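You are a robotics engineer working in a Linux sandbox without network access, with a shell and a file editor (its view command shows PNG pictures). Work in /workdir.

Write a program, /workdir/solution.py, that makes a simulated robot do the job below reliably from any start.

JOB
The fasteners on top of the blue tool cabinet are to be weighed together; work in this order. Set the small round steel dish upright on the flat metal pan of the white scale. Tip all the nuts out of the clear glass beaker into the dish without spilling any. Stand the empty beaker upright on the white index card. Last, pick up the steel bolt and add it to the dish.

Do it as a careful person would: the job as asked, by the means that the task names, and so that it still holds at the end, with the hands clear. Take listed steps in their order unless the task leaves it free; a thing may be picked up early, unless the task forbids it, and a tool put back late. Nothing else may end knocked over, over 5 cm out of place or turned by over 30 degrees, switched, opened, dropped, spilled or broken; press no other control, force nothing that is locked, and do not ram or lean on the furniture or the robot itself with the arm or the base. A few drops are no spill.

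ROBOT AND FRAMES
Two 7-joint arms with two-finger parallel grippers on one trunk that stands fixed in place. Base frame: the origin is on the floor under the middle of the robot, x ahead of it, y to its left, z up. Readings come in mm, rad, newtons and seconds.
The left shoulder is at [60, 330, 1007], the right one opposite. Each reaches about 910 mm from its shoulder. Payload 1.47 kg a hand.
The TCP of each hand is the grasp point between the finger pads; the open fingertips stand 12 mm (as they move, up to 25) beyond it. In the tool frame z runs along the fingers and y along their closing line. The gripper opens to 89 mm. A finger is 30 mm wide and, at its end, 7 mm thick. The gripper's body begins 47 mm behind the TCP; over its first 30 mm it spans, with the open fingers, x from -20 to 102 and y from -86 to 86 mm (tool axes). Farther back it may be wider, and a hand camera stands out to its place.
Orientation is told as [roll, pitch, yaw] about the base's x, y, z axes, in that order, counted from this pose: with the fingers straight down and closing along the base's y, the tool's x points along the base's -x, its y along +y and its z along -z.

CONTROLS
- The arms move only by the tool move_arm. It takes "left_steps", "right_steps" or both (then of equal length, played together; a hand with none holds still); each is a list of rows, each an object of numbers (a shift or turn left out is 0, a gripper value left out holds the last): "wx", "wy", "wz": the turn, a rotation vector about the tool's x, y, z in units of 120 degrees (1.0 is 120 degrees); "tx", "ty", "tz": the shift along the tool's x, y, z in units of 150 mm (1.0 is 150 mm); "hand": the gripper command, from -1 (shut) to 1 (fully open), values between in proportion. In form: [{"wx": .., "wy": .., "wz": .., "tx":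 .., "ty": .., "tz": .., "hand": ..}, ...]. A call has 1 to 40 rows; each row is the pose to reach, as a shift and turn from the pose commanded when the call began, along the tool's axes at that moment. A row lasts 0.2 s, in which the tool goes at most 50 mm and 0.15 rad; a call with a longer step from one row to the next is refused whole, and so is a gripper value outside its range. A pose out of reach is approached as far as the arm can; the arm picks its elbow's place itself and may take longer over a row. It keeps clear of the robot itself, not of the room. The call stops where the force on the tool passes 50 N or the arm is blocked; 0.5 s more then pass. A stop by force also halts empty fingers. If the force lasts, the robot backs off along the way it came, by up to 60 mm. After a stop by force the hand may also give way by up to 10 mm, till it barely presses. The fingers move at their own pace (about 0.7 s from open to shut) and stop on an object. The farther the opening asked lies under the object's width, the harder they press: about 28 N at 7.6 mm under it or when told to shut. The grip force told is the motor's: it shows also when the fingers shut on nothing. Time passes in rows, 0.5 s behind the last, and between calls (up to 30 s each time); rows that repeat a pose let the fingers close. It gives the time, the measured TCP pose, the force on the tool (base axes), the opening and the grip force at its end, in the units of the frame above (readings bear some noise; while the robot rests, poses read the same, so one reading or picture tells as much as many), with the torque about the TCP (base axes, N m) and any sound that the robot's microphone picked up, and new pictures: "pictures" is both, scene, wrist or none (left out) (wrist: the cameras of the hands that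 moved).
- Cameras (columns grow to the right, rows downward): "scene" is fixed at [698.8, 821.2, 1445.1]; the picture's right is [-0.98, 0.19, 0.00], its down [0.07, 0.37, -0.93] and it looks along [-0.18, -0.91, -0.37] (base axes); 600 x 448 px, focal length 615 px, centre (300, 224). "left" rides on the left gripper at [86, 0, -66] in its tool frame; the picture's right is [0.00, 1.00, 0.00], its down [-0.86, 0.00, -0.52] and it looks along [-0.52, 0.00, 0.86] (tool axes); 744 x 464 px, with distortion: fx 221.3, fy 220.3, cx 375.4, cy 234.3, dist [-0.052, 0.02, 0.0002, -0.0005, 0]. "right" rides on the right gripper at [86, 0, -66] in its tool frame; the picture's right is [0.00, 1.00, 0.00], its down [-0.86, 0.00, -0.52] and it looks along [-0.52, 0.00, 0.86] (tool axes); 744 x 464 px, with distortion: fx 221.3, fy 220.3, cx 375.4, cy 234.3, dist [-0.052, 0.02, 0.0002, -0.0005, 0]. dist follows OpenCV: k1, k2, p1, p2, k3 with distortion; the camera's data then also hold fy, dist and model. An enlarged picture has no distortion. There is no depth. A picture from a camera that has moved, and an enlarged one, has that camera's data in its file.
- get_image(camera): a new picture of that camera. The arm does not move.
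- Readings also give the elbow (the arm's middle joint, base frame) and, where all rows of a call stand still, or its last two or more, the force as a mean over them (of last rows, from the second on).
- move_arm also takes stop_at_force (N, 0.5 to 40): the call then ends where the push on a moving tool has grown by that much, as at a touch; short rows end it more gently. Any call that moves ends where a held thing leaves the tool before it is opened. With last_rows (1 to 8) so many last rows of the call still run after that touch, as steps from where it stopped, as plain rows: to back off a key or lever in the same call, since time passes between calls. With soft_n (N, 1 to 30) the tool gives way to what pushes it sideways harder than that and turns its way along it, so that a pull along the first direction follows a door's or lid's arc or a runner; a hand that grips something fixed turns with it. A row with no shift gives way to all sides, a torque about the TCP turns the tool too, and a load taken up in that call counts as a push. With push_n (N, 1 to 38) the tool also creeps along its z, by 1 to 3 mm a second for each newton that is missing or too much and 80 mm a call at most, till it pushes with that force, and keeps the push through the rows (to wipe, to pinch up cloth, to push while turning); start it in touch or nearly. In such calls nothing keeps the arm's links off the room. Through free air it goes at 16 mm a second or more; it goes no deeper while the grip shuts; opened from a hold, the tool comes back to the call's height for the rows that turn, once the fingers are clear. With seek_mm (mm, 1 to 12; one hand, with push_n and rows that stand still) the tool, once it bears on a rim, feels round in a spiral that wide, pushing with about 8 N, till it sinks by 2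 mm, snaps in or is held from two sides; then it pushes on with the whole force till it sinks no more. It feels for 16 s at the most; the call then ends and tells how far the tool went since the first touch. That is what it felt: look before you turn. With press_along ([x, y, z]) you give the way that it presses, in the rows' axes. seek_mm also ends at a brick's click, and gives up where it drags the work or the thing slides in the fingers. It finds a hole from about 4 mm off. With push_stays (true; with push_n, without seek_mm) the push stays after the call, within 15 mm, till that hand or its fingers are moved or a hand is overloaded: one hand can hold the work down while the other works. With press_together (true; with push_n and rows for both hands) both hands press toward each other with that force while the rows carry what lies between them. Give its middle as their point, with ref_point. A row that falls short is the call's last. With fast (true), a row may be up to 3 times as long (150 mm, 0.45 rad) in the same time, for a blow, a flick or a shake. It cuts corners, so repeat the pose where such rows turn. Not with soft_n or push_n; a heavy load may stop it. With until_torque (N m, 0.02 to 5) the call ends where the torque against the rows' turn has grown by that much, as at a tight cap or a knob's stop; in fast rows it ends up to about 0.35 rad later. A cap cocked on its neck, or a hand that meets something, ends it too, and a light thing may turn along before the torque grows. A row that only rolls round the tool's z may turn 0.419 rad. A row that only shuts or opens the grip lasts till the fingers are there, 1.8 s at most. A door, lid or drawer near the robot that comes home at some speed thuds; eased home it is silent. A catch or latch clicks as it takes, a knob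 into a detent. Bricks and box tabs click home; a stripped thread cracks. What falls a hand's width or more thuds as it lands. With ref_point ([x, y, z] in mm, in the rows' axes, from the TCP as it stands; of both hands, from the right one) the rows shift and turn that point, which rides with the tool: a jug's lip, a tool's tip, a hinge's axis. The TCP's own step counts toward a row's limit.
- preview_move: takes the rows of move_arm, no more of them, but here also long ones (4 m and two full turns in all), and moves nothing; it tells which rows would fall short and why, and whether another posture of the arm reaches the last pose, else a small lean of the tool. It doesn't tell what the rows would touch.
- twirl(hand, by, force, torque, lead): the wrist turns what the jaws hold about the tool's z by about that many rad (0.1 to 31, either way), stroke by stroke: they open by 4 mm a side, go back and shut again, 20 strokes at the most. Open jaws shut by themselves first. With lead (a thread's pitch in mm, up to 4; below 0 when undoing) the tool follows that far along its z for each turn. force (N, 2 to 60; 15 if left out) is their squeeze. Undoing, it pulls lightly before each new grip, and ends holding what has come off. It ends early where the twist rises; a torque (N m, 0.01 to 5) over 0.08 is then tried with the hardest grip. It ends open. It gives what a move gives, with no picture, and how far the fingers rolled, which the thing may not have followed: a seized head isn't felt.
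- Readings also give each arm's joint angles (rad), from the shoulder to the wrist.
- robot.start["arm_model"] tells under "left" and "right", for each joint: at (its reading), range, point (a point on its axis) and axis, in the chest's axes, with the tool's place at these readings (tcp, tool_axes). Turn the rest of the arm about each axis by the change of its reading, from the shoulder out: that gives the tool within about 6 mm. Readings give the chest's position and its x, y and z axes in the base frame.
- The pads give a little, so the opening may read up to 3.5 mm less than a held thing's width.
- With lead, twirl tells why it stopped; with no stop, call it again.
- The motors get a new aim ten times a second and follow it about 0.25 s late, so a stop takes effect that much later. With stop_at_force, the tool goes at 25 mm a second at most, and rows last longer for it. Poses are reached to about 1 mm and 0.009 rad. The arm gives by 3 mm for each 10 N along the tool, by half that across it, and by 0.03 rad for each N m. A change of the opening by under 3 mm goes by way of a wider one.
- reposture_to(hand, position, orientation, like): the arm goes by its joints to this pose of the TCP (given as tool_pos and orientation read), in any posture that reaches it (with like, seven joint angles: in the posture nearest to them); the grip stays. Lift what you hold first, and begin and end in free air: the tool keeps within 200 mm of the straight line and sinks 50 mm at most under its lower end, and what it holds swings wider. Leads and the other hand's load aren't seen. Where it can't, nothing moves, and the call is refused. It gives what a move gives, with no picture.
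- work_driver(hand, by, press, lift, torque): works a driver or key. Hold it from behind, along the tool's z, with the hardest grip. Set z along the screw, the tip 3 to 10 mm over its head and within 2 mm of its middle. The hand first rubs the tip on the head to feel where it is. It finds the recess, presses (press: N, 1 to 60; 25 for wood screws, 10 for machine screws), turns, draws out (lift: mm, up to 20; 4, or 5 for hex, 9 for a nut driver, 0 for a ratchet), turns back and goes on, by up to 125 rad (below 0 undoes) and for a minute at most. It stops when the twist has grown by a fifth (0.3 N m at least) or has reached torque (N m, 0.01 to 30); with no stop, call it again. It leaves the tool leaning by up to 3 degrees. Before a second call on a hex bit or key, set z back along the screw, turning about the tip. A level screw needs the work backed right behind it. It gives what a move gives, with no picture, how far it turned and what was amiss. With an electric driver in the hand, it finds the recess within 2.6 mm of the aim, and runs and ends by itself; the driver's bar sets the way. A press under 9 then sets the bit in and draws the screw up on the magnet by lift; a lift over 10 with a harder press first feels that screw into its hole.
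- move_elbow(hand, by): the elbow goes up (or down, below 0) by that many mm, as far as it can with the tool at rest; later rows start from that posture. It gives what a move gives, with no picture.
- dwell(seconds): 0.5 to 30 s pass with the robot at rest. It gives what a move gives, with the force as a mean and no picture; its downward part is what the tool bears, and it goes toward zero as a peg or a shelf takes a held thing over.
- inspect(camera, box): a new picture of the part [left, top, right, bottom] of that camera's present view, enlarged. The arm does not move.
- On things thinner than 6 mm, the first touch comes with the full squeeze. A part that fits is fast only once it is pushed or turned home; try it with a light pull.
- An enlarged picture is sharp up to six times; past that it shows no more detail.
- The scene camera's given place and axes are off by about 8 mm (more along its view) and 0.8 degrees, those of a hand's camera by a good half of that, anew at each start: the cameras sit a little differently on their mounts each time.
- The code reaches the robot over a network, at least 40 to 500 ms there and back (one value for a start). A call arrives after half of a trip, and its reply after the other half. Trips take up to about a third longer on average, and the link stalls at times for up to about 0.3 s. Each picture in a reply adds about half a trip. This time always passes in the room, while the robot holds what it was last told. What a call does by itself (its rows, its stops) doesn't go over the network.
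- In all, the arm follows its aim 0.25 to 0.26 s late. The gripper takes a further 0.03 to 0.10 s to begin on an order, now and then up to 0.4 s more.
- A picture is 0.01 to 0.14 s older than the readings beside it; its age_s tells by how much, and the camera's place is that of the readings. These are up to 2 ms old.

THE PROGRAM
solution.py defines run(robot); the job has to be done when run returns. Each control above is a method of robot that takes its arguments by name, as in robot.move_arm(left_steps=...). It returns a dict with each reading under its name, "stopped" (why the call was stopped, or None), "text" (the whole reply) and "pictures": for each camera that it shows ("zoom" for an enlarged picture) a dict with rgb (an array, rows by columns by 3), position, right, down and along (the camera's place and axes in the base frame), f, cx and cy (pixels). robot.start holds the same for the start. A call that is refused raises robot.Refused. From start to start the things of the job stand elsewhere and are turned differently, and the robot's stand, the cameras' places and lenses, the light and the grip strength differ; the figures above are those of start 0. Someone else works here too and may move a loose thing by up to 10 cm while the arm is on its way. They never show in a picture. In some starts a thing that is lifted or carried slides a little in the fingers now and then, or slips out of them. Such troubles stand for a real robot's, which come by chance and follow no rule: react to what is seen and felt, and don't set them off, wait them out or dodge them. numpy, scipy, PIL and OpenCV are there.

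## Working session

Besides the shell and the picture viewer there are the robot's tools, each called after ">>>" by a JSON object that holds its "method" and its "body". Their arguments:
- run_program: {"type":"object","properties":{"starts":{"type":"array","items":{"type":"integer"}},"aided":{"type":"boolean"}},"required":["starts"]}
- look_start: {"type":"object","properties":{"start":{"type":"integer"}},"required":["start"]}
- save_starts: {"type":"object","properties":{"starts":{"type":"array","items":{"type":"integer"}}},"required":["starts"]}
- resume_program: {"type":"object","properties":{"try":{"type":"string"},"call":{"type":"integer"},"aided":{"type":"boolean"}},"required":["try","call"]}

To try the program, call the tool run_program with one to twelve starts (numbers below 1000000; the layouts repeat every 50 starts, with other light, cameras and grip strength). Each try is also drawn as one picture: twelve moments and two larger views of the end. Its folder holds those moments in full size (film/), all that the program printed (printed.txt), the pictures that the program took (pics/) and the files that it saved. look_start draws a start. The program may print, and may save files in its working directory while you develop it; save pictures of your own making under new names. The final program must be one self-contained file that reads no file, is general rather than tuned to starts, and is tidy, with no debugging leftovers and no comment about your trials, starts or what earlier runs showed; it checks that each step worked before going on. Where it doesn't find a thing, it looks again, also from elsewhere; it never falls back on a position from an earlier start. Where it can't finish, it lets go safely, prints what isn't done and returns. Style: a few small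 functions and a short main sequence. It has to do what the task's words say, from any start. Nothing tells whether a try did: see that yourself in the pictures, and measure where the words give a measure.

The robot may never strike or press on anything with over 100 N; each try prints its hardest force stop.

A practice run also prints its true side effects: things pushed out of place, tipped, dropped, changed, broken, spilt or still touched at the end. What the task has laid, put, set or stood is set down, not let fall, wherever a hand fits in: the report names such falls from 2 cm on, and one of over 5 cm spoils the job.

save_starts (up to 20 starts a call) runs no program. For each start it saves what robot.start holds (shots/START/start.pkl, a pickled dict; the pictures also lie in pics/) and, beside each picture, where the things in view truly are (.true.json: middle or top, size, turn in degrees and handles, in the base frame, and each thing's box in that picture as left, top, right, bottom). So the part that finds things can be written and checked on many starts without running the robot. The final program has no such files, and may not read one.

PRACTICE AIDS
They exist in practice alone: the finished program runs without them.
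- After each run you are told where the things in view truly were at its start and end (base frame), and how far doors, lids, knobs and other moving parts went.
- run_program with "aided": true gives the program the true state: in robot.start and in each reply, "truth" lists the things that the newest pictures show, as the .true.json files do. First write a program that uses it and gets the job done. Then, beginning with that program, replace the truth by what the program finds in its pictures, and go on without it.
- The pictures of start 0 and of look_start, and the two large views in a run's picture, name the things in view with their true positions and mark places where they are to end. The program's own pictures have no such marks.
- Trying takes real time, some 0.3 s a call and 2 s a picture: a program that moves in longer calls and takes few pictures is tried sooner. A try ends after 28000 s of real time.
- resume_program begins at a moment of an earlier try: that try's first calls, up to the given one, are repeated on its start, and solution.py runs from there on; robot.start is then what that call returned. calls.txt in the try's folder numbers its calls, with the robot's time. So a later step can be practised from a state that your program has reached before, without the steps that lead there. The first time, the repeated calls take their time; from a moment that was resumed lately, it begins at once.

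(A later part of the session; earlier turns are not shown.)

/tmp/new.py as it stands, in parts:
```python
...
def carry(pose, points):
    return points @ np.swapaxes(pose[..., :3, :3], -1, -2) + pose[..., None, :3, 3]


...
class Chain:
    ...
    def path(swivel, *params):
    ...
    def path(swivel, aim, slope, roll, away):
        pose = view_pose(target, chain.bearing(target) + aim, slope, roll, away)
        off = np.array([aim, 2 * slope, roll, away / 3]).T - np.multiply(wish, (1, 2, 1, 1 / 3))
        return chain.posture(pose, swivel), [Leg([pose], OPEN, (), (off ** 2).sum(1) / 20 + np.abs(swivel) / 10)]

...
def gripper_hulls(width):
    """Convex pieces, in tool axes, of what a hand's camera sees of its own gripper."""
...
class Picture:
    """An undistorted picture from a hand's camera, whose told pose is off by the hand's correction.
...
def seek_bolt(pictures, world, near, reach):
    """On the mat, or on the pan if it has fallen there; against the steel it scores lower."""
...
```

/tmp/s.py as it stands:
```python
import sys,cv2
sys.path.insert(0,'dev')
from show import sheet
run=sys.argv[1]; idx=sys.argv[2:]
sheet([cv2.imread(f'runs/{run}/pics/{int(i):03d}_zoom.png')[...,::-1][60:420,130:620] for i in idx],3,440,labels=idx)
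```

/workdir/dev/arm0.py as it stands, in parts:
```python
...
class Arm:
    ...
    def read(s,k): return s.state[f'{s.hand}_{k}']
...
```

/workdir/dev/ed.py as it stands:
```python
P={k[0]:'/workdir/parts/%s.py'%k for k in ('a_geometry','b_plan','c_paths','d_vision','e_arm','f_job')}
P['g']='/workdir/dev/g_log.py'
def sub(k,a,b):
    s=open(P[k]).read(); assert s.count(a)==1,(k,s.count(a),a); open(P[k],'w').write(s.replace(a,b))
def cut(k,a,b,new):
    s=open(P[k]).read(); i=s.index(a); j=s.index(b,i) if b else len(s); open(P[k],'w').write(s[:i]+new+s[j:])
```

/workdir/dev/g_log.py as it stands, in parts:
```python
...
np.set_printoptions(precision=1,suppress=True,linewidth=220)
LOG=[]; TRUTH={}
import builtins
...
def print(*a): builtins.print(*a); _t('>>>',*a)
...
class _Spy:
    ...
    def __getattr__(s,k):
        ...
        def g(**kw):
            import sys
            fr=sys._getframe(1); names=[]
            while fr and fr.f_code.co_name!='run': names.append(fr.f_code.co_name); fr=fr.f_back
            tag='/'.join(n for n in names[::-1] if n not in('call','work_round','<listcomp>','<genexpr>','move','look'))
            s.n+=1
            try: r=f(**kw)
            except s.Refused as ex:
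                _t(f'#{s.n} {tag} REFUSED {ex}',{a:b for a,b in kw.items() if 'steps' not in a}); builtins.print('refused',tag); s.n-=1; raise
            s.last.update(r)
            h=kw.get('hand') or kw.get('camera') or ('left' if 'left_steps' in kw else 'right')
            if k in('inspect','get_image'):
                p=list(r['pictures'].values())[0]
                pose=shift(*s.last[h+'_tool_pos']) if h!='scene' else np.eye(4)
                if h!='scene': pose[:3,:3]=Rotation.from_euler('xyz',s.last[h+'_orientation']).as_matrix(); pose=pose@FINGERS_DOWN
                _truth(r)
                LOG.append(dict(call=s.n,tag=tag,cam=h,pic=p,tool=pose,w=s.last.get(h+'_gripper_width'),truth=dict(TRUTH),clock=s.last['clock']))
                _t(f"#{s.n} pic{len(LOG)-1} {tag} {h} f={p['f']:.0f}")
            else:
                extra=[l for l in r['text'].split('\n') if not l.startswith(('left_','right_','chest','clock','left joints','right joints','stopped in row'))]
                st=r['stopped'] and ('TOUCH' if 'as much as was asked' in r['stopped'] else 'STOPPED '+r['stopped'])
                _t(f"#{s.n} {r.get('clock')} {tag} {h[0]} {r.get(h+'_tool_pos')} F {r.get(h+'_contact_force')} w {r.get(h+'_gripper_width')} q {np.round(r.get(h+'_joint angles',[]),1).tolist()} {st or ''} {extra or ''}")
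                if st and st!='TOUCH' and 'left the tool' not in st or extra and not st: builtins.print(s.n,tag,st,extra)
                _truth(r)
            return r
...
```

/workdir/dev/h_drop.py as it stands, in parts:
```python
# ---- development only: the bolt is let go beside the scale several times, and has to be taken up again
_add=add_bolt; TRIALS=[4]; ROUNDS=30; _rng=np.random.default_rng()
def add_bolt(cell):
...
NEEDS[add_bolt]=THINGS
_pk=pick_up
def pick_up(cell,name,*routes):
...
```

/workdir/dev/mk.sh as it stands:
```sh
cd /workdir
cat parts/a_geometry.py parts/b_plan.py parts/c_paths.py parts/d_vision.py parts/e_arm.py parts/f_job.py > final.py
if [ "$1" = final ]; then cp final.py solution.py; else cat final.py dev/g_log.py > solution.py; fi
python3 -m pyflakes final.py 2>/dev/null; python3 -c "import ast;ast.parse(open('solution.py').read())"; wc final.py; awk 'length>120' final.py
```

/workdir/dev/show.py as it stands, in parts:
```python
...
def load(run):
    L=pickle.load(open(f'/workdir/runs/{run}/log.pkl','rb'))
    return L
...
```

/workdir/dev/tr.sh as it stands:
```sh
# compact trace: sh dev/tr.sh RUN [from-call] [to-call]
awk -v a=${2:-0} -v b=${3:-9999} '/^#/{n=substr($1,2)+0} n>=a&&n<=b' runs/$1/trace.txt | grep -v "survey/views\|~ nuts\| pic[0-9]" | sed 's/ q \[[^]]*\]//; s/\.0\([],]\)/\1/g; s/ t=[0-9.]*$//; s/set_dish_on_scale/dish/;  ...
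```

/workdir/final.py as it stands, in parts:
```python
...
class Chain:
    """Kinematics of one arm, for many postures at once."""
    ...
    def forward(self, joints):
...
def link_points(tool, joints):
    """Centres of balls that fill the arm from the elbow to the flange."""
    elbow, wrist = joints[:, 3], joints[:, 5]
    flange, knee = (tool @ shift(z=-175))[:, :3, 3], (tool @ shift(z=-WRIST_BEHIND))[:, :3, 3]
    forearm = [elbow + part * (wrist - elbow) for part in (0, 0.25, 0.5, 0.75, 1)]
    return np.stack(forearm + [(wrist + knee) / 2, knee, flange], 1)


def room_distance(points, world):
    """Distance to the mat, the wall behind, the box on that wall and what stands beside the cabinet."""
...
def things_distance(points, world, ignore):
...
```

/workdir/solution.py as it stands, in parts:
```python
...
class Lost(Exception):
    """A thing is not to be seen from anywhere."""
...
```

```bash
cd /workdir && export OMP_NUM_THREADS=1 && cat > /tmp/t.py <<'E'
import sys,pickle,glob
exec(open(sys.argv[1]).read())
sys.path.insert(0,'dev'); from show import rgb
for f in ('runs/015_start107/log.pkl','runs/027_start257/log.pkl'):
    L=pickle.load(open(f,'rb')); corr={}
    for x in L:
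        for dd in x.get('finds',[]): corr[x['cam']]=dd['corr']
    i,d=[(i,d) for i,e in enumerate(L) for d in e.get('finds',[]) if d['name']=='bolt' and d['n']>1][0]
    ps=[Picture(dict(x['pic'],rgb=rgb(x)),corr.get(x['cam'],np.eye(4)),[carry(x['tool'],h) for h in gripper_hulls(x['w'])]) for x in L[i+1-d['n']:i+1]]
    s,p=seek_bolt(ps,d['world'],d['near'],d['reach']); print(f,d['n'],round(d['score'],2),round(s,2),p[:3,3].round(),d['pose'][:3,3].round(),{k:np.abs(v-np.eye(4)).max().round(2) for k,v in corr.items()},[x['cam'][0] for x in L[i+1-d['n']:i+1]])
E
python3 /tmp/t.py old/final_v4.py; python3 /tmp/t.py /tmp/new.py
```

```text
runs/015_start107/log.pkl 10 0.75 0.51 [ 412. -358.  960.] [ 412. -359.  960.] {'right': np.float64(4.15)} ['l', 'r', 'l', 'l', 'l', 'l', 'r', 'r', 'r', 'r']
runs/027_start257/log.pkl 10 0.76 0.54 [ 445. -359.  960.] [ 444. -360.  960.] {'right': np.float64(6.79)} ['l', 'r', 'l', 'l', 'l', 'l', 'r', 'r', 'r', 'r']
runs/015_start107/log.pkl 10 0.75 0.51 [ 412. -358.  960.] [ 412. -359.  960.] {'right': np.float64(4.15)} ['l', 'r', 'l', 'l', 'l', 'l', 'r', 'r', 'r', 'r']
runs/027_start257/log.pkl 10 0.76 0.54 [ 446. -359.  960.] [ 444. -360.  960.] {'right': np.float64(6.79)} ['l', 'r', 'l', 'l', 'l', 'l', 'r', 'r', 'r', 'r']
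```

```bash
cd /workdir && python3 - <<'E'
s=open('dev/h_drop.py').read()
i=s.index('_pk=pick_up')
s=s[:i]+'''_pk=pick_up; _NO=[0]
def pick_up(cell,name,*routes):
    try: arm=_pk(cell,name,*routes); _NO[0]=0; return arm
    except Trouble:
        _NO[0]+=1
        if _NO[0]>=5: raise Lost('five misses')
        raise
    finally:
        if name=='bolt' and TRIALS[0]<=0: builtins.print('last',[(a.hand,a.handling.opening,a.width) for a in cell.arms if a.load],end=' ')
'''
s=s.replace('TRIALS=[4]','TRIALS=[3]')
open('dev/h_drop.py','w').write(s)
E
sh dev/mk.sh && cat dev/h_drop.py >> solution.py
```

```text
 1224  7053 56934 final.py
```

>>> {"method": "run_program", "body": {"starts": [33,28,21,48], "aided": true}}

```text
start 33: the program ran to its end; ended at 534 s after 294 calls; force stops 1, the hardest at 50 N; side effects: none; picture: runs/034_start33/film.png
truly, at the start (base frame, mm): steel parts dish middle [747.0, -198.0, 981.0], turned 97.0 degrees; bench scale pan top [688.0, 190.0, 1030.0], turned -90.0 degrees; lab beaker middle [608.0, -112.0, 1007.0], turned 90.0 degrees; card top [564.0, -235.0, 962.0], turned 8.0 degrees; bolt middle [729.0, -7.0, 969.0], turned 66.0 degrees; nut dish top [747.0, -198.0, 974.0], turned 97.0 degrees
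truly, at the end (base frame, mm): steel parts dish middle [687.0, 197.0, 1051.0], turned 133.0 degrees; bench scale pan top [689.0, 200.0, 1030.0], turned -89.0 degrees; lab beaker middle [564.0, -236.0, 1010.0], turned 71.0 degrees; nut middle [699.0, 148.0, 1048.0], turned -60.0 degrees; nut middle [693.0, 164.0, 1048.0], turned 16.0 degrees; nut middle [664.0, 161.0, 1048.0], turned -173.0 degrees; nut middle [690.0, 153.0, 1056.0], turned 9.0 degrees; card top [564.0, -235.0, 962.0], turned 8.0 degrees; bolt middle [686.0, 198.0, 1052.0], turned 48.0 degrees; nut dish top [687.0, 197.0, 1044.0], turned 133.0 degrees; insulating tape middle [298.0, -540.0, 869.0], turned -90.0 degrees; tester power switch middle [526.0, -555.0, 910.0], turned to -30.0 degrees (shut -30.0, open 30.0); marker pen middle [268.0, -750.0, 869.0], turned -82.0 degrees; tester mode dial middle [527.0, -647.0, 910.0], turned to -66.0 degrees (shut -66.0, open 66.0); cell tester plug middle [586.0, -445.0, 916.0], turned -90.0 degrees
truly, parts that move: tester power switch turns from -30 (shut) to 30 (open) degrees: -30 at the start, -30 to -30 on the way, -30 at the end; tester mode dial turns from -66 (shut) to 66 (open) degrees: -66 at the start, -66 to -66 on the way, -66 at the end; scale power key slides from 0 (shut) to 2 (open) mm: -0 at the start, -0 to -0 on the way, -0 at the end; scale tare key slides from 0 (shut) to 2 (open) mm: -0 at the start, -0 to -0 on the way, -0 at the end; top tool cabinet drawer slides from 0 (shut) to 375 (open) mm: 0 at the start, 0 to 0 on the way, 0 at the end; first aid cabinet door turns from 0 (shut) to 105 (open) degrees: 0 at the start, 0 to 0 on the way, 0 at the end; second tool cabinet drawer slides from 0 (shut) to 375 (open) mm: 0 at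 the start, 0 to 0 on the way, 0 at the end; third tool cabinet drawer slides from 0 (shut) to 375 (open) mm: 0 at the start, 0 to 0 on the way, 0 at the end
 survey/views/bring/take_posture None ['stops so far: 1, the hardest at 50 N']
249 survey/views/bring/take_posture None ['stops so far: 1, the hardest at 50 N']
251 survey/views/bring/take_posture None ['stops so far: 1, the hardest at 50 N']
253 survey/views/bring/take_posture None ['stops so far: 1, the hardest at 50 N']
bolt at [-34.0, -163.0] yaw 66 x 656 255 add_bolt/add_bolt/pick_up/pick_up/bring/take_posture None ['stops so far: 1, the hardest at 50 N']
256 add_bolt/add_bolt/pick_up/pick_up/approach None ['stops so far: 1, the hardest at 50 N']
258 add_bolt/add_bolt/pick_up/pick_up/approach None ['stops so far: 1, the hardest at 50 N']
260 add_bolt/add_bolt/pick_up/pick_up/approach None ['stops so far: 1, the hardest at 50 N']
262 add_bolt/add_bolt/pick_up/pick_up/approach None ['stops so far: 1, the hardest at 50 N']
264 add_bolt/add_bolt/pick_up/pick_up/approach/feel_for_bolt None ['stops so far: 1, the hardest at 50 N']
265 add_bolt/add_bolt/pick_up/pick_up/grip None ['stops so far: 1, the hardest at 50 N']
266 add_bolt/add_bolt/pick_up/pick_up None ['stops so far: 1, the hardest at 50 N']
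last [('right', 28, 9.8)] 267 add_bolt/add_bolt/carry_along None ['stops so far: 1, the hardest at 50 N']
269 add_bolt/add_bolt/set_down None ['stops so far: 1, the hardest at 50 N']
270 add_bolt/add_bolt/set_down None ['stops so far: 1, the hardest at 50 N']
272 add_bolt/add_bolt/set_down/grip None ['stops so far: 1, the hardest at 50 N']
273 add_bolt/add_bolt/set_down None ['stops so far: 1, the hardest at 50 N']
275 free_hands/rise None ['stops so far: 1, the hardest at 50 N']
276 survey/views/bring/take_posture None ['stops so far: 1, the hardest at 50 N']
277 survey/views/bring/take_posture None ['stops so far: 1, the hardest at 50 N']
279 survey/views/bring/take_posture None ['stops so far: 1, the hardest at 50 N']
281 survey/views/bring/take_posture None ['stops so far: 1, the hardest at 50 N']
283 survey/views/bring/take_posture None ['stops so far: 1, the hardest at 50 N']
285 survey/views/bring/take_posture None ['stops so far: 1, the hardest at 50 N']
286 survey/views/bring/take_posture None ['stops so far: 1, the hardest at 50 N']
288 survey/views/bring/take_posture None ['stops so far: 1, the hardest at 50 N']
290 survey/views/bring/take_posture None ['stops so far: 1, the hardest at 50 N']
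292 survey/views/bring/take_posture None ['stops so far: 1, the hardest at 50 N']
294 withdraw/bring/take_posture None ['stops so far: 1, the hardest at 50 N']

start 28: the program ran to its end; ended at 592 s after 297 calls; force stops 0; side effects: none; picture: runs/034_start28/film.png
truly, at the start (base frame, mm): steel parts dish middle [776.0, -198.0, 981.0], turned 145.0 degrees; bench scale pan top [668.0, 190.0, 1030.0], turned -90.0 degrees; lab beaker middle [588.0, -112.0, 1007.0], turned 90.0 degrees; card top [552.0, -236.0, 962.0], turned -44.0 degrees; bolt middle [496.0, 13.0, 969.0], turned -177.0 degrees; nut dish top [776.0, -198.0, 974.0], turned 145.0 degrees; index card middle [552.0, -236.0, 961.0], turned 140.0 degrees
truly, at the end (base frame, mm): steel parts dish middle [667.0, 187.0, 1051.0], turned 151.0 degrees; bench scale pan top [668.0, 190.0, 1030.0], turned -90.0 degrees; lab beaker middle [546.0, -236.0, 1010.0], turned 53.0 degrees; nut middle [628.0, 192.0, 1048.0], turned 108.0 degrees; nut middle [631.0, 159.0, 1052.0], turned -144.0 degrees; nut middle [637.0, 176.0, 1048.0], turned 113.0 degrees; nut middle [663.0, 136.0, 1048.0], turned -47.0 degrees; card top [551.0, -236.0, 962.0], turned -44.0 degrees; bolt middle [670.0, 195.0, 1050.0], turned 70.0 degrees; nut dish top [667.0, 187.0, 1044.0], turned 151.0 degrees; insulating tape middle [298.0, -540.0, 869.0], turned -90.0 degrees; tester power switch middle [526.0, -555.0, 910.0], turned to -30.0 degrees (shut -30.0, open 30.0); marker pen middle [268.0, -750.0, 869.0], turned -82.0 degrees; tester mode dial middle [526.0, -647.0, 910.0], turned to -66.0 degrees (shut -66.0, open 66.0); cell tester plug middle [586.0, -445.0, 916.0], turned -90.0 degrees
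truly, parts that move: tester power switch turns from -30 (shut) to 30 (open) degrees: -30 at the start, -30 to -30 on the way, -30 at the end; tester mode dial turns from -66 (shut) to 66 (open) degrees: -66 at the start, -66 to -66 on the way, -66 at the end; scale power key slides from 0 (shut) to 2 (open) mm: -0 at the start, -0 to -0 on the way, -0 at the end; scale tare key slides from 0 (shut) to 2 (open) mm: -0 at the start, -0 to -0 on the way, -0 at the end; top tool cabinet drawer slides from 0 (shut) to 375 (open) mm: 0 at the start, 0 to 0 on the way, 0 at the end; first aid cabinet door turns from 0 (shut) to 105 (open) degrees: 0 at the start, 0 to 0 on the way, 0 at the end; second tool cabinet drawer slides from 0 (shut) to 375 (open) mm: 0 at the start, 0 to 0 on the way, 0 at the end; third tool cabinet drawer slides from 0 (shut) to 375 (open) mm: 0 at the start, 0 to 0 on the way, 0 at the end
ck_up/approach None ['hardest press of base, trunk or arm so far: 56 N', 'stops so far: 1']
265 add_bolt/add_bolt/pick_up/pick_up/approach None ['hardest press of base, trunk or arm so far: 56 N', 'stops so far: 1']
267 add_bolt/add_bolt/pick_up/pick_up/approach/feel_for_bolt None ['hardest press of base, trunk or arm so far: 56 N', 'stops so far: 1']
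268 add_bolt/add_bolt/pick_up/pick_up/grip None ['hardest press of base, trunk or arm so far: 56 N', 'stops so far: 1']
269 add_bolt/add_bolt/pick_up/pick_up None ['hardest press of base, trunk or arm so far: 56 N', 'stops so far: 1']
last [('right', 28, 19.5)] 270 add_bolt/add_bolt/carry_along None ['hardest press of base, trunk or arm so far: 56 N', 'stops so far: 1']
272 add_bolt/add_bolt/set_down None ['hardest press of base, trunk or arm so far: 56 N', 'stops so far: 1']
273 add_bolt/add_bolt/set_down None ['hardest press of base, trunk or arm so far: 56 N', 'stops so far: 1']
275 add_bolt/add_bolt/set_down/grip None ['hardest press of base, trunk or arm so far: 56 N', 'stops so far: 1']
276 add_bolt/add_bolt/set_down None ['hardest press of base, trunk or arm so far: 56 N', 'stops so far: 1']
278 free_hands/rise None ['hardest press of base, trunk or arm so far: 56 N', 'stops so far: 1']
279 survey/views/bring/take_posture None ['hardest press of base, trunk or arm so far: 56 N', 'stops so far: 1']
280 survey/views/bring/take_posture None ['hardest press of base, trunk or arm so far: 56 N', 'stops so far: 1']
282 survey/views/bring/take_posture None ['hardest press of base, trunk or arm so far: 56 N', 'stops so far: 1']
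284 survey/views/bring/take_posture None ['hardest press of base, trunk or arm so far: 56 N', 'stops so far: 1']
286 survey/views/bring/take_posture None ['hardest press of base, trunk or arm so far: 56 N', 'stops so far: 1']
288 survey/views/bring/take_posture None ['hardest press of base, trunk or arm so far: 56 N', 'stops so far: 1']
289 survey/views/bring/take_posture None ['hardest press of base, trunk or arm so far: 56 N', 'stops so far: 1']
291 survey/views/bring/take_posture None ['hardest press of base, trunk or arm so far: 56 N', 'stops so far: 1']
293 survey/views/bring/take_posture None ['hardest press of base, trunk or arm so far: 56 N', 'stops so far: 1']
295 survey/views/bring/take_posture None ['hardest press of base, trunk or arm so far: 56 N', 'stops so far: 1']
297 withdraw/bring/take_posture None ['hardest press of base, trunk or arm so far: 56 N', 'stops so far: 1']

start 21: the program ran to its end; ended at 803 s after 433 calls; force stops 0; side effects: none; picture: runs/034_start21/film.png
truly, at the start (base frame, mm): steel parts dish middle [787.0, -163.0, 981.0], turned 43.0 degrees; bench scale pan top [713.0, 190.0, 1031.0], turned -90.0 degrees; lab beaker middle [633.0, -112.0, 1007.0], turned 90.0 degrees; card top [518.0, -76.0, 962.0], turned 163.0 degrees; bolt middle [617.0, -245.0, 969.0], turned 22.0 degrees; nut dish top [787.0, -163.0, 974.0], turned 43.0 degrees; index card middle [518.0, -76.0, 961.0], turned -13.0 degrees
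truly, at the end (base frame, mm): steel parts dish middle [712.0, 188.0, 1052.0], turned 48.0 degrees; bench scale pan top [713.0, 190.0, 1031.0], turned -90.0 degrees; lab beaker middle [517.0, -79.0, 1010.0], turned 90.0 degrees; nut middle [724.0, 151.0, 1053.0], turned -126.0 degrees; nut middle [715.0, 136.0, 1049.0], turned 17.0 degrees; nut middle [705.0, 166.0, 1049.0], turned -6.0 degrees; card top [518.0, -76.0, 962.0], turned 163.0 degrees; bolt middle [708.0, 219.0, 1052.0], turned 130.0 degrees; nut dish top [712.0, 188.0, 1045.0], turned 48.0 degrees; insulating tape middle [298.0, -540.0, 869.0], turned -90.0 degrees; tester power switch middle [526.0, -555.0, 910.0], turned to -30.0 degrees (shut -30.0, open 30.0); marker pen middle [268.0, -750.0, 869.0], turned -82.0 degrees; tester mode dial middle [526.0, -647.0, 910.0], turned to -66.0 degrees (shut -66.0, open 66.0); cell tester plug middle [586.0, -445.0, 916.0], turned -90.0 degrees
truly, parts that move: tester power switch turns from -30 (shut) to 30 (open) degrees: -30 at the start, -30 to -30 on the way, -30 at the end; tester mode dial turns from -66 (shut) to 66 (open) degrees: -66 at the start, -66 to -66 on the way, -66 at the end; top tool cabinet drawer slides from 0 (shut) to 375 (open) mm: 0 at the start, 0 to 0 on the way, 0 at the end; scale power key slides from 0 (shut) to 2 (open) mm: -0 at the start, -0 to -0 on the way, -0 at the end; scale tare key slides from 0 (shut) to 2 (open) mm: -0 at the start, -0 to -0 on the way, -0 at the end; first aid cabinet door turns from 0 (shut) to 105 (open) degrees: 0 at the start, 0 to 0 on the way, 0 at the end; second tool cabinet drawer slides from 0 (shut) to 375 (open) mm: 0 at the start, 0 to 0 on the way, 0 at the end; third tool cabinet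 drawer slides from 0 (shut) to 375 (open) mm: 0 at the start, 0 to 0 on the way, 0 at the end
bolt at [-99.0, -434.0] yaw 28 x 616 HELD right 28 slant 28 width 9.8
Looking again: let go from 8
bolt at [-55.0, -148.0] yaw 6 x 659 Looking again: the bolt is not to be seen where it should be
bolt at [-97.0, -177.0] yaw 7 x 617 HELD left 28 slant 20 width 9.3
Looking again: let go from 80
bolt at [-29.0, -177.0] yaw 146 x 685 Looking again: the bolt is not between the fingers
bolt at [-29.0, -177.0] yaw 147 x 685 Looking again: the bolt is not between the fingers
Looking again: stopped in row 3 (left hand): the held thing left the tool; the commanded pose is now the measured one
bolt at [-30.0, -178.0] yaw 143 x 684 Looking again: the bolt is not between the fingers
bolt at [-30.0, -180.0] yaw 145 x 684 HELD right 78 slant 45 width 57.5
Looking again: let go from 38
bolt at [-6.0, -161.0] yaw 169 x 708 last [('right', 78, 57.3)] Looking again: the dish is not to be seen where it should be
bolt at [-11.0, -164.0] yaw 161 x 703 last [('right', 78, 57.9)] Looking again: the dish is not to be seen where it should be
bolt at [-39.0, -188.0] yaw 158 x 675 last [('right', 78, 6.3)]

start 48: the program ran to its end; ended at 515 s after 272 calls; force stops 0; side effects: none; picture: runs/034_start48/film.png
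truly, at the start (base frame, mm): steel parts dish middle [779.0, -241.0, 981.0], turned 104.0 degrees; bench scale pan top [710.0, 140.0, 1030.0], turned -90.0 degrees; lab beaker middle [630.0, -162.0, 1007.0], turned 90.0 degrees; card top [499.0, -218.0, 962.0], turned 100.0 degrees; bolt middle [455.0, 71.0, 969.0], turned 94.0 degrees; nut dish top [779.0, -241.0, 974.0], turned 104.0 degrees; index card middle [499.0, -218.0, 961.0], turned -76.0 degrees
truly, at the end (base frame, mm): steel parts dish middle [703.0, 137.0, 1051.0], turned 112.0 degrees; bench scale pan top [710.0, 140.0, 1030.0], turned -90.0 degrees; lab beaker middle [498.0, -219.0, 1010.0], turned 88.0 degrees; card top [499.0, -218.0, 962.0], turned 100.0 degrees; bolt middle [794.0, -6.0, 966.0], turned 179.0 degrees; nut dish top [703.0, 137.0, 1044.0], turned 112.0 degrees; insulating tape middle [298.0, -590.0, 869.0], turned -90.0 degrees; tester power switch middle [526.0, -605.0, 910.0], turned to -30.0 degrees (shut -30.0, open 30.0); cell tester plug middle [586.0, -495.0, 916.0], turned -90.0 degrees; tester mode dial middle [526.0, -697.0, 910.0], turned to -66.0 degrees (shut -66.0, open 66.0); marker pen middle [268.0, -800.0, 869.0], turned -82.0 degrees
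truly, parts that move: tester power switch turns from -30 (shut) to 30 (open) degrees: -30 at the start, -30 to -30 on the way, -30 at the end; tester mode dial turns from -66 (shut) to 66 (open) degrees: -66 at the start, -66 to -66 on the way, -66 at the end; scale power key slides from 0 (shut) to 2 (open) mm: -0 at the start, -0 to -0 on the way, -0 at the end; top tool cabinet drawer slides from 0 (shut) to 375 (open) mm: 0 at the start, 0 to 0 on the way, 0 at the end; scale tare key slides from 0 (shut) to 2 (open) mm: -0 at the start, -0 to -0 on the way, -0 at the end; first aid cabinet door turns from 0 (shut) to 105 (open) degrees: 0 at the start, 0 to 0 on the way, 0 at the end; second tool cabinet drawer slides from 0 (shut) to 375 (open) mm: 0 at the start, 0 to 0 on the way, 0 at the end; third tool cabinet drawer slides from 0 (shut) to 375 (open) mm: 0 at the start, 0 to 0 on the way, 0 at the end
bolt at [-254.0, -69.0] yaw 93 x 454 HELD left 78 slant 5 width 58.1
Looking again: let go from 79
bolt at [-25.0, -190.0] yaw 73 x 684 HELD right 28 slant 30 width 9.7
Looking again: let go from 8
bolt at [92.0, -152.0] yaw 180 x 800 Looking again: no hand has a clear way to the bolt
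bolt at [92.0, -152.0] yaw 180 x 800 Looking again: the bolt had to be raked out first
185 free_hands/rise None ['right hand out of reach, approached as far as the arm can: row 5 (row 5: the arm is stretched; short by 16.0 mm and 0.0 rad)']
Looking again: the right hand fell short of its goal
186 free_hands/rise None ['right hand out of reach, approached as far as the arm can: row 1 (row 1: the arm is stretched; short by 12.0 mm and 0.0 rad)']
Looking again: the right hand fell short of its goal
187 free_hands/rise None ['right hand out of reach, approached as far as the arm can: row 1 (row 1: the arm is stretched; short by 9.0 mm and 0.0 rad)']
Looking again: the right hand fell short of its goal
188 free_hands/rise None ['right hand out of reach, approached as far as the arm can: row 1 (row 1: the arm is stretched; short by 6.0 mm and 0.0 rad)']
Looking again: the right hand fell short of its goal
bolt at [90.0, -151.0] yaw 180 x 799 Looking again: no hand has a clear way to the bolt
bolt at [90.0, -151.0] yaw 180 x 798 Looking again: the bolt had to be raked out first
bolt at [86.0, -148.0] yaw 3 x 794 Giving up: five misses
Not done: add bolt
```

```bash
cd /workdir && cp old/final_v4.py solution.py && python3 - <<'E'
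exec(open('dev/ed.py').read())
sub('g',"'stopped in row'))]","'stopped in row','stops so far'))]\n                extra=[l for l in extra if not l.startswith('hardest') or l not in SEEN]; SEEN.update(extra)")
sub('g',"LOG=[]; TRUTH={}","LOG=[]; TRUTH={}; SEEN=set()")
E
for r in 33 28; do echo == $r; grep -n ">>>\|HELD" runs/034_start$r/trace.txt | cut -c1-120; n=$(grep -m1 "stops so far\|STOPPED" runs/034_start$r/trace.txt | awk '{print substr($1,2)}'); sh dev/tr.sh 034_start$r $((n-14)) $((n+3)) | sed "s/add_bolt\///g; s/pick_up\///g"; grep "^#$n " runs/034_start$r/trace.txt; done
```

```text
== 33
183:>>> Looking again: let go from 13
242:>>> Looking again: let go from 12
283:>>> Looking again: the bolt is no longer where it was
341:>>> Looking again: let go from 8
391:>>> Looking again: stopped in row 1 (right hand): the force on the tool passed its limit at 50 N (the readings are f
  find pan n=8 0.88 [687, 193, 1030] yaw -0 err 2 
  find dish n=8 0.77 [685, 189, 1030] yaw 0 err 1 
  find beaker n=8 0.63 [565, -235, 960] yaw 0 err 1 
  find card n=8 0.94 [565, -234, 960] yaw 12 err 1 
  find bolt n=8 0.69 [688, 42, 960] yaw 14 err 1 
  plan bolt 28 y=330 None
  plan bolt 78 y=330 None
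  plan bolt 0 y=330 cost 394 z [0.66, 0.25, -0.71] [] skew 21 edge 76
  plan bolt 28 y=-330 None
  plan bolt 78 y=-330 cost 336 z [0.16, 0.69, -0.71] [[173, 17]] skew -13 edge 13
  plan bolt 0 y=-330 cost 381 z [0.32, 0.63, -0.71] [] skew -27 edge 70
#217 411.6 bring/take_posture r [531.3, -110.2, 1179.8] F [0.4, 0.2, -0.2] w 0.0  
#218 414.0 approach r [689.5, -34.6, 1044.7] F [0, 0.3, -0.3] w 77.7  
  find bolt n=1 0.77 [689, 40, 960] yaw 12 err 1 
#220 416.1 approach r [687.3, -14.4, 1023.3] F [0.4, 0.7, 0.4] w 77.7  
  find bolt n=1 0.77 [689, 40, 960] yaw 11 err 1 
#222 418.0 approach r [688, 5.2, 1003.1] F [0.1, 0.5, -0.3] w 77.7  
  find bolt n=1 0.78 [689, 40, 960] yaw 14 err 1 
#224 419.9 approach r [688.5, 19.7, 989.3] F [-0.9, 0.4, 0.1] w 77.7  
#225 421.8 approach/feel_for_bolt r [689.8, 23.5, 982.2] F [0.6, -0.2, 1.8] w 77.7 TOUCH 
#226 422.6 approach/feel_for_bolt r [688.9, 23, 983.9] F [0, -0.7, -0.2] w 77.7  
#227 424.7 approach/feel_for_bolt r [689.2, 38.3, 984.4] F [0.4, 0, -0.3] w 77.7 TOUCH 
#228 425.5 approach/feel_for_bolt r [689.7, 35.7, 986.8] F [-0.3, -0.6, 0.3] w 77.7  
#229 426.9 grip r [688.5, 35.5, 988.4] F [0.7, -0.7, -0.1] w 6.9 STOPPED stopped in row 1 (right hand): the force on
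  ~ dish [687, 194, 1051] yaw 133.0 tilt 0
  ~ pan [689, 197, 1030] yaw -89.0 tilt None
  ~ bolt [713, 57, 967] yaw 0.0 tilt 60
>>> Looking again: stopped in row 1 (right hand): the force on the tool passed its limit at 50 N (the readings are from after the stop); the commanded
#230 427.7 free_hands/grip r [688.4, 35.5, 988.4] F [-1, -1.6, -1.1] w 6.9  ['stops so far: 1, the hardest at 50 N']
#231 429.7 free_hands r [688.6, 36.1, 1112] F [0.2, -0.4, -0.3] w 6.9  ['stops so far: 1, the hardest at 50 N']
  ~ dish [687, 197, 1051] yaw 133.0 tilt 0
  ~ pan [689, 200, 1030] yaw -89.0 tilt None
  ~ bolt [713, 57, 1091] yaw -1.0 tilt 58
#232 430.4 free_hands/set_down r [689.2, 35.1, 1113.6] F [-0.2, -0.3, -1.1] w 6.9  ['stops so far: 1, the hardest at 50 N']
#229 426.9 add_bolt/add_bolt/pick_up/pick_up/grip r [688.5, 35.5, 988.4] F [0.7, -0.7, -0.1] w 6.9 q [0.2, 0.7, 0.2, 1.1, 0.7, 1.1, -1.5] STOPPED stopped in row 1 (right hand): the force on the tool passed its limit at 50 N (the readings are from after the stop); the commanded pose is now the measured one ['stops so far: 1, the hardest at 50 N']
== 28
43:>>> Looking again: the dish is no longer where it was
224:>>> Looking again: let go from 80
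282:>>> Looking again: let go from 8
336:>>> Looking again: stopped in row 24 (right hand): the arm was blocked (forearm on something outside); the commanded
407:>>> Looking again: let go from 80
  find bolt n=1 0.80 [641, 29, 960] yaw -17 err 2 
#180 366.6 approach r [633.6, -13, 1023] F [0, -0.8, -0.1] w 77.5  
  find bolt n=1 0.80 [642, 29, 960] yaw -16 err 2 
#182 369.1 approach r [637.6, 5.9, 1001.7] F [0.7, 1, -0.4] w 77.5  
  find bolt n=1 0.79 [642, 30, 960] yaw -18 err 1 
#184 371.9 approach r [641.1, 21.1, 990] F [0.4, 0.7, -0.1] w 77.5  
#185 374.1 approach/feel_for_bolt r [640.8, 23.6, 982.2] F [1.1, 0.6, 0.6] w 77.5 TOUCH 
#186 375.1 approach/feel_for_bolt r [640.6, 22.5, 984.3] F [-0.2, -0.2, 0.3] w 77.5  
#187 376.4 approach/feel_for_bolt r [641.1, 29.3, 985.6] F [0.1, 0.4, 0.3] w 77.5  
#188 377.4 approach/feel_for_bolt r [640.3, 26.3, 985.3] F [0.5, -0.6, 1.6] w 77.5  
#189 379.2 grip r [640.4, 26.2, 986.1] F [0.2, 0.2, 3.6] w 58.1  
#190 382.0 pick_up r [641.3, 25.3, 1112.1] F [-0.4, -0.6, 0] w 58.1  
  ~ bolt [642, 30, 1092] yaw 159.0 tilt 119
#191 384.5 carry_along r [661.6, 181.9, 1133.7] F [0.4, 0.1, -1] w 58.1  
  ~ bolt [667, 187, 1114] yaw 125.0 tilt 113
#192 388.2 add_bolt r [738.5, 26.1, 1111.2] F [-0.2, 0.1, -0.3] w 58.1  
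  ~ bolt [744, 38, 1095] yaw 167.0 tilt 95
#193 393.9 add_bolt r [743, 21, 1026.4] F [0, 0.2, -1.2] w 58.1 STOPPED stopped in row 24 (right hand): the arm was blocked (forearm on something outs
  ~ bolt [749, 33, 1010] yaw 166.0 tilt 94
>>> Looking again: stopped in row 24 (right hand): the arm was blocked (forearm on something outside); the commanded pose is now the measured one
#194 394.9 free_hands/grip r [743.1, 21.1, 1026.5] F [0.8, -0.2, -0.3] w 58.1  ['the right forearm leant on something, up to 6 N', 'hardest press of b
#195 396.8 free_hands r [742.1, 20.8, 1132.5] F [0.4, -0.2, -0.9] w 58.1  ['the right forearm leant on something, up to 5 N', 'hardest press of base, 
  ~ bolt [748, 33, 1116] yaw 166.0 tilt 94
#196 399.4 free_hands r [664.6, 179.1, 1135.5] F [-0.2, -0.2, -1.3] w 58.1  ['hardest press of base, trunk or arm so far: 56 N', 'stops so far: 1']
  ~ bolt [670, 184, 1115] yaw 125.0 tilt 113
#193 393.9 add_bolt r [743.0, 21.0, 1026.4] F [0.0, 0.2, -1.2] w 58.1 q [-0.0, 0.8, 0.5, 1.2, 0.9, 0.9, -2.1] STOPPED stopped in row 24 (right hand): the arm was blocked (forearm on something outside); the commanded pose is now the measured one ['the right forearm leant on something, up to 57 N', 'hardest press of base, trunk or arm so far: 56 N', 'stops so far: 1']
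```

```bash
cd /workdir && export OMP_NUM_THREADS=1 && grep "^#19[2-5] " runs/034_start28/trace.txt | cut -c1-200; ls runs/034_start28/film; python3 - <<'E'
import sys,pickle
exec(open('final.py').read())
np.set_printoptions(precision=0,suppress=True)
st=pickle.load(open('runs/034_start28/model.pkl','rb')); ch=Chain(st,'right')
L=pickle.load(open('runs/034_start28/log.pkl','rb')); w=[p['world'] for e in L for p in e.get('plans',[])][-1]
q=np.array([[-0.0, 0.8, 0.5, 1.2, 0.9, 0.9, -2.1]])
t,p,a=ch.forward(q); print(t[0,:3,3],t[0,:3,2].round(2).tolist()); print(p[0]); lp=link_points(t,p)[0]; print(np.c_[lp,room_distance(lp,w),things_distance(lp,w,())]); print(w['cabinet'][:3,3])
E
python3 -c "
import json
for c in ('scene','right'):
  for t in json.load(open('/workdir/shots/28/pics/000_%s.true.json'%c))['things']: print(c,t['name'],t.get('centre') or t.get('top'),t.get('size'),t.get('yaw'))"
```

```text
#192 388.2 add_bolt r [738.5, 26.1, 1111.2] F [-0.2, 0.1, -0.3] w 58.1 q [0.0, 0.8, 0.5, 1.0, 0.9, 1.0, -1.8]  
#193 393.9 add_bolt r [743.0, 21.0, 1026.4] F [0.0, 0.2, -1.2] w 58.1 q [-0.0, 0.8, 0.5, 1.2, 0.9, 0.9, -2.1] STOPPED stopped in row 24 (right hand): the arm was blocked (forearm on something outside)
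#194 394.9 free_hands/grip r [743.1, 21.1, 1026.5] F [0.8, -0.2, -0.3] w 58.1 q [-0.0, 0.8, 0.5, 1.2, 0.9, 0.9, -2.1]  ['the right forearm leant on something, up to 6 N', 'hardest press of base, trunk
#195 396.8 free_hands r [742.1, 20.8, 1132.5] F [0.4, -0.2, -0.9] w 58.1 q [-0.0, 0.8, 0.5, 1.0, 0.8, 1.0, -1.8]  ['the right forearm leant on something, up to 5 N', 'hardest press of base, trunk or a
00_0s.png
01_24s.png
02_55s.png
03_86s.png
04_114s.png
05_148s.png
06_204s.png
07_255s.png
08_318s.png
09_403s.png
10_503s.png
11_592s.png
[ 719.   46. 1020.] [0.09, 0.9, -0.42]
[[  60. -330. 1007.]
 [  60. -330. 1007.]
 [ 270. -330. 1211.]
 [ 302. -305. 1178.]
 [ 621. -165. 1132.]
 [ 621. -165. 1132.]
 [ 705.  -89. 1084.]]
[[ 302. -305. 1178.  218.  206.]
 [ 382. -270. 1166.  165.  171.]
 [ 462. -235. 1155.  152.  110.]
 [ 541. -200. 1143.  183.   88.]
 [ 621. -165. 1132.  172.  100.]
 [ 659. -171. 1128.  168.  117.]
 [ 696. -176. 1125.  165.  141.]
 [ 703. -112. 1094.  134.  165.]]
[668.  20. 960.]
scene steel parts dish [776.0, -198.0, 981.0] [150.0, 146.0, 42.0] 145.0
scene bench scale pan [668.0, 190.0, 1030.0] [250.0, 220.0] -90.0
scene lab beaker [588.0, -112.0, 1007.0] [75.0, 71.0, 95.0] 90.0
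scene card [552.0, -236.0, 962.0] [120.0, 70.0] -44.0
scene bolt [496.0, 13.0, 969.0] [58.0, 20.0, 17.0] -177.0
scene nut dish [776.0, -198.0, 974.0] [94.0, 94.0] 145.0
scene index card [552.0, -236.0, 961.0] [127.0, 76.0, 2.0] 140.0
right steel parts dish [776.0, -198.0, 981.0] [150.0, 146.0, 42.0] 145.0
right bench scale pan [668.0, 190.0, 1030.0] [250.0, 220.0] -90.0
right lab beaker [588.0, -112.0, 1007.0] [75.0, 71.0, 95.0] 90.0
right card [552.0, -236.0, 962.0] [120.0, 70.0] -44.0
right bolt [496.0, 13.0, 969.0] [58.0, 20.0, 17.0] -177.0
right nut dish [776.0, -198.0, 974.0] [94.0, 94.0] 145.0
right index card [552.0, -236.0, 961.0] [127.0, 76.0, 2.0] 140.0
```

View /workdir/runs/034_start28/film.png

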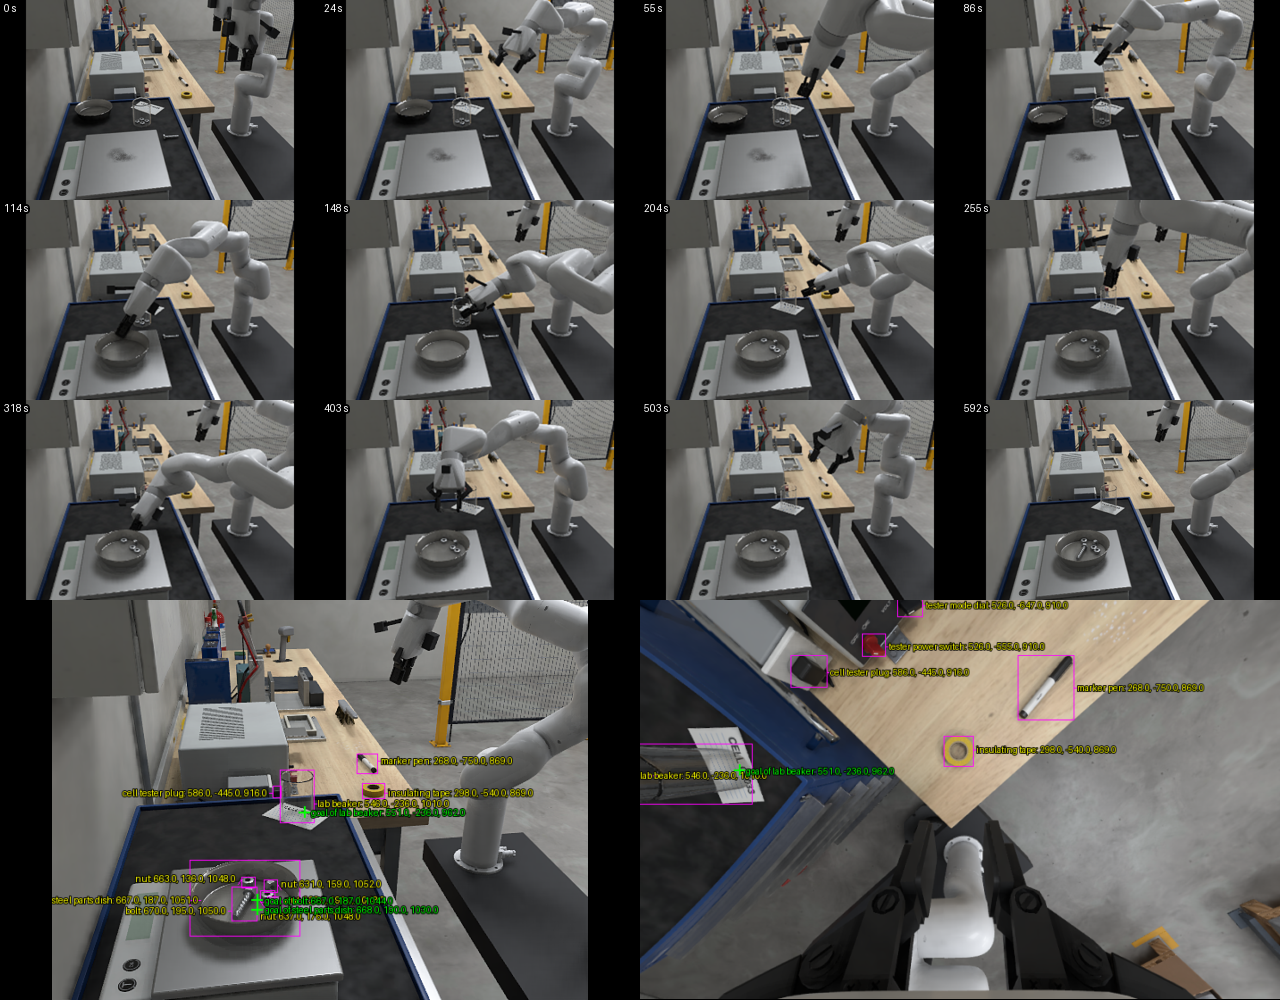

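```bash
cd /workdir && md5sum solution.py old/final_v4.py final.py; wc -l parts/*.py; ls runs | tail -20; ls dev
```

```text
a6092c099bd909927b262ce136b62be5  solution.py
a6092c099bd909927b262ce136b62be5  old/final_v4.py
8885a313a7d5330ff7deebf68c77f66b  final.py
  120 parts/a_geometry.py
  162 parts/b_plan.py
  184 parts/c_paths.py
  365 parts/d_vision.py
  116 parts/e_arm.py
  277 parts/f_job.py
 1224 total
028_start313
028_start318
028_start323
028_start328
028_start333
028_start337
028_start341
028_start344
028_start346
029_start333
031_start16
032_start16
033_start2
033_start28
033_start33
033_start48
034_start21
034_start28
034_start33
034_start48
arm0.py
base.py
corr.pkl
d_stub.py
d_vision_v1.py
dishes.py
e1.py
e2.py
ed.py
g_log.py
geo.py
h_bolt.py
h_drop.py
h_ends.py
h_fault.py
h_head.py
h_len.py
h_resume.py
lab.py
lab2.py
mk.sh
mk_aided.sh
mont.py
p1.py
p1f.py
p2.py
p_bolt.py
p_bolt2.py
p_pour.py
p_wall.py
plan_try.py
show.py
sift.pkl
sum.py
survey.pkl
tab.py
tr.sh
v1.py
v_bolt.py
v_indish.py
v_indish2.py
verdict.py
vis0.py
worlds.pkl
worlds.py
```

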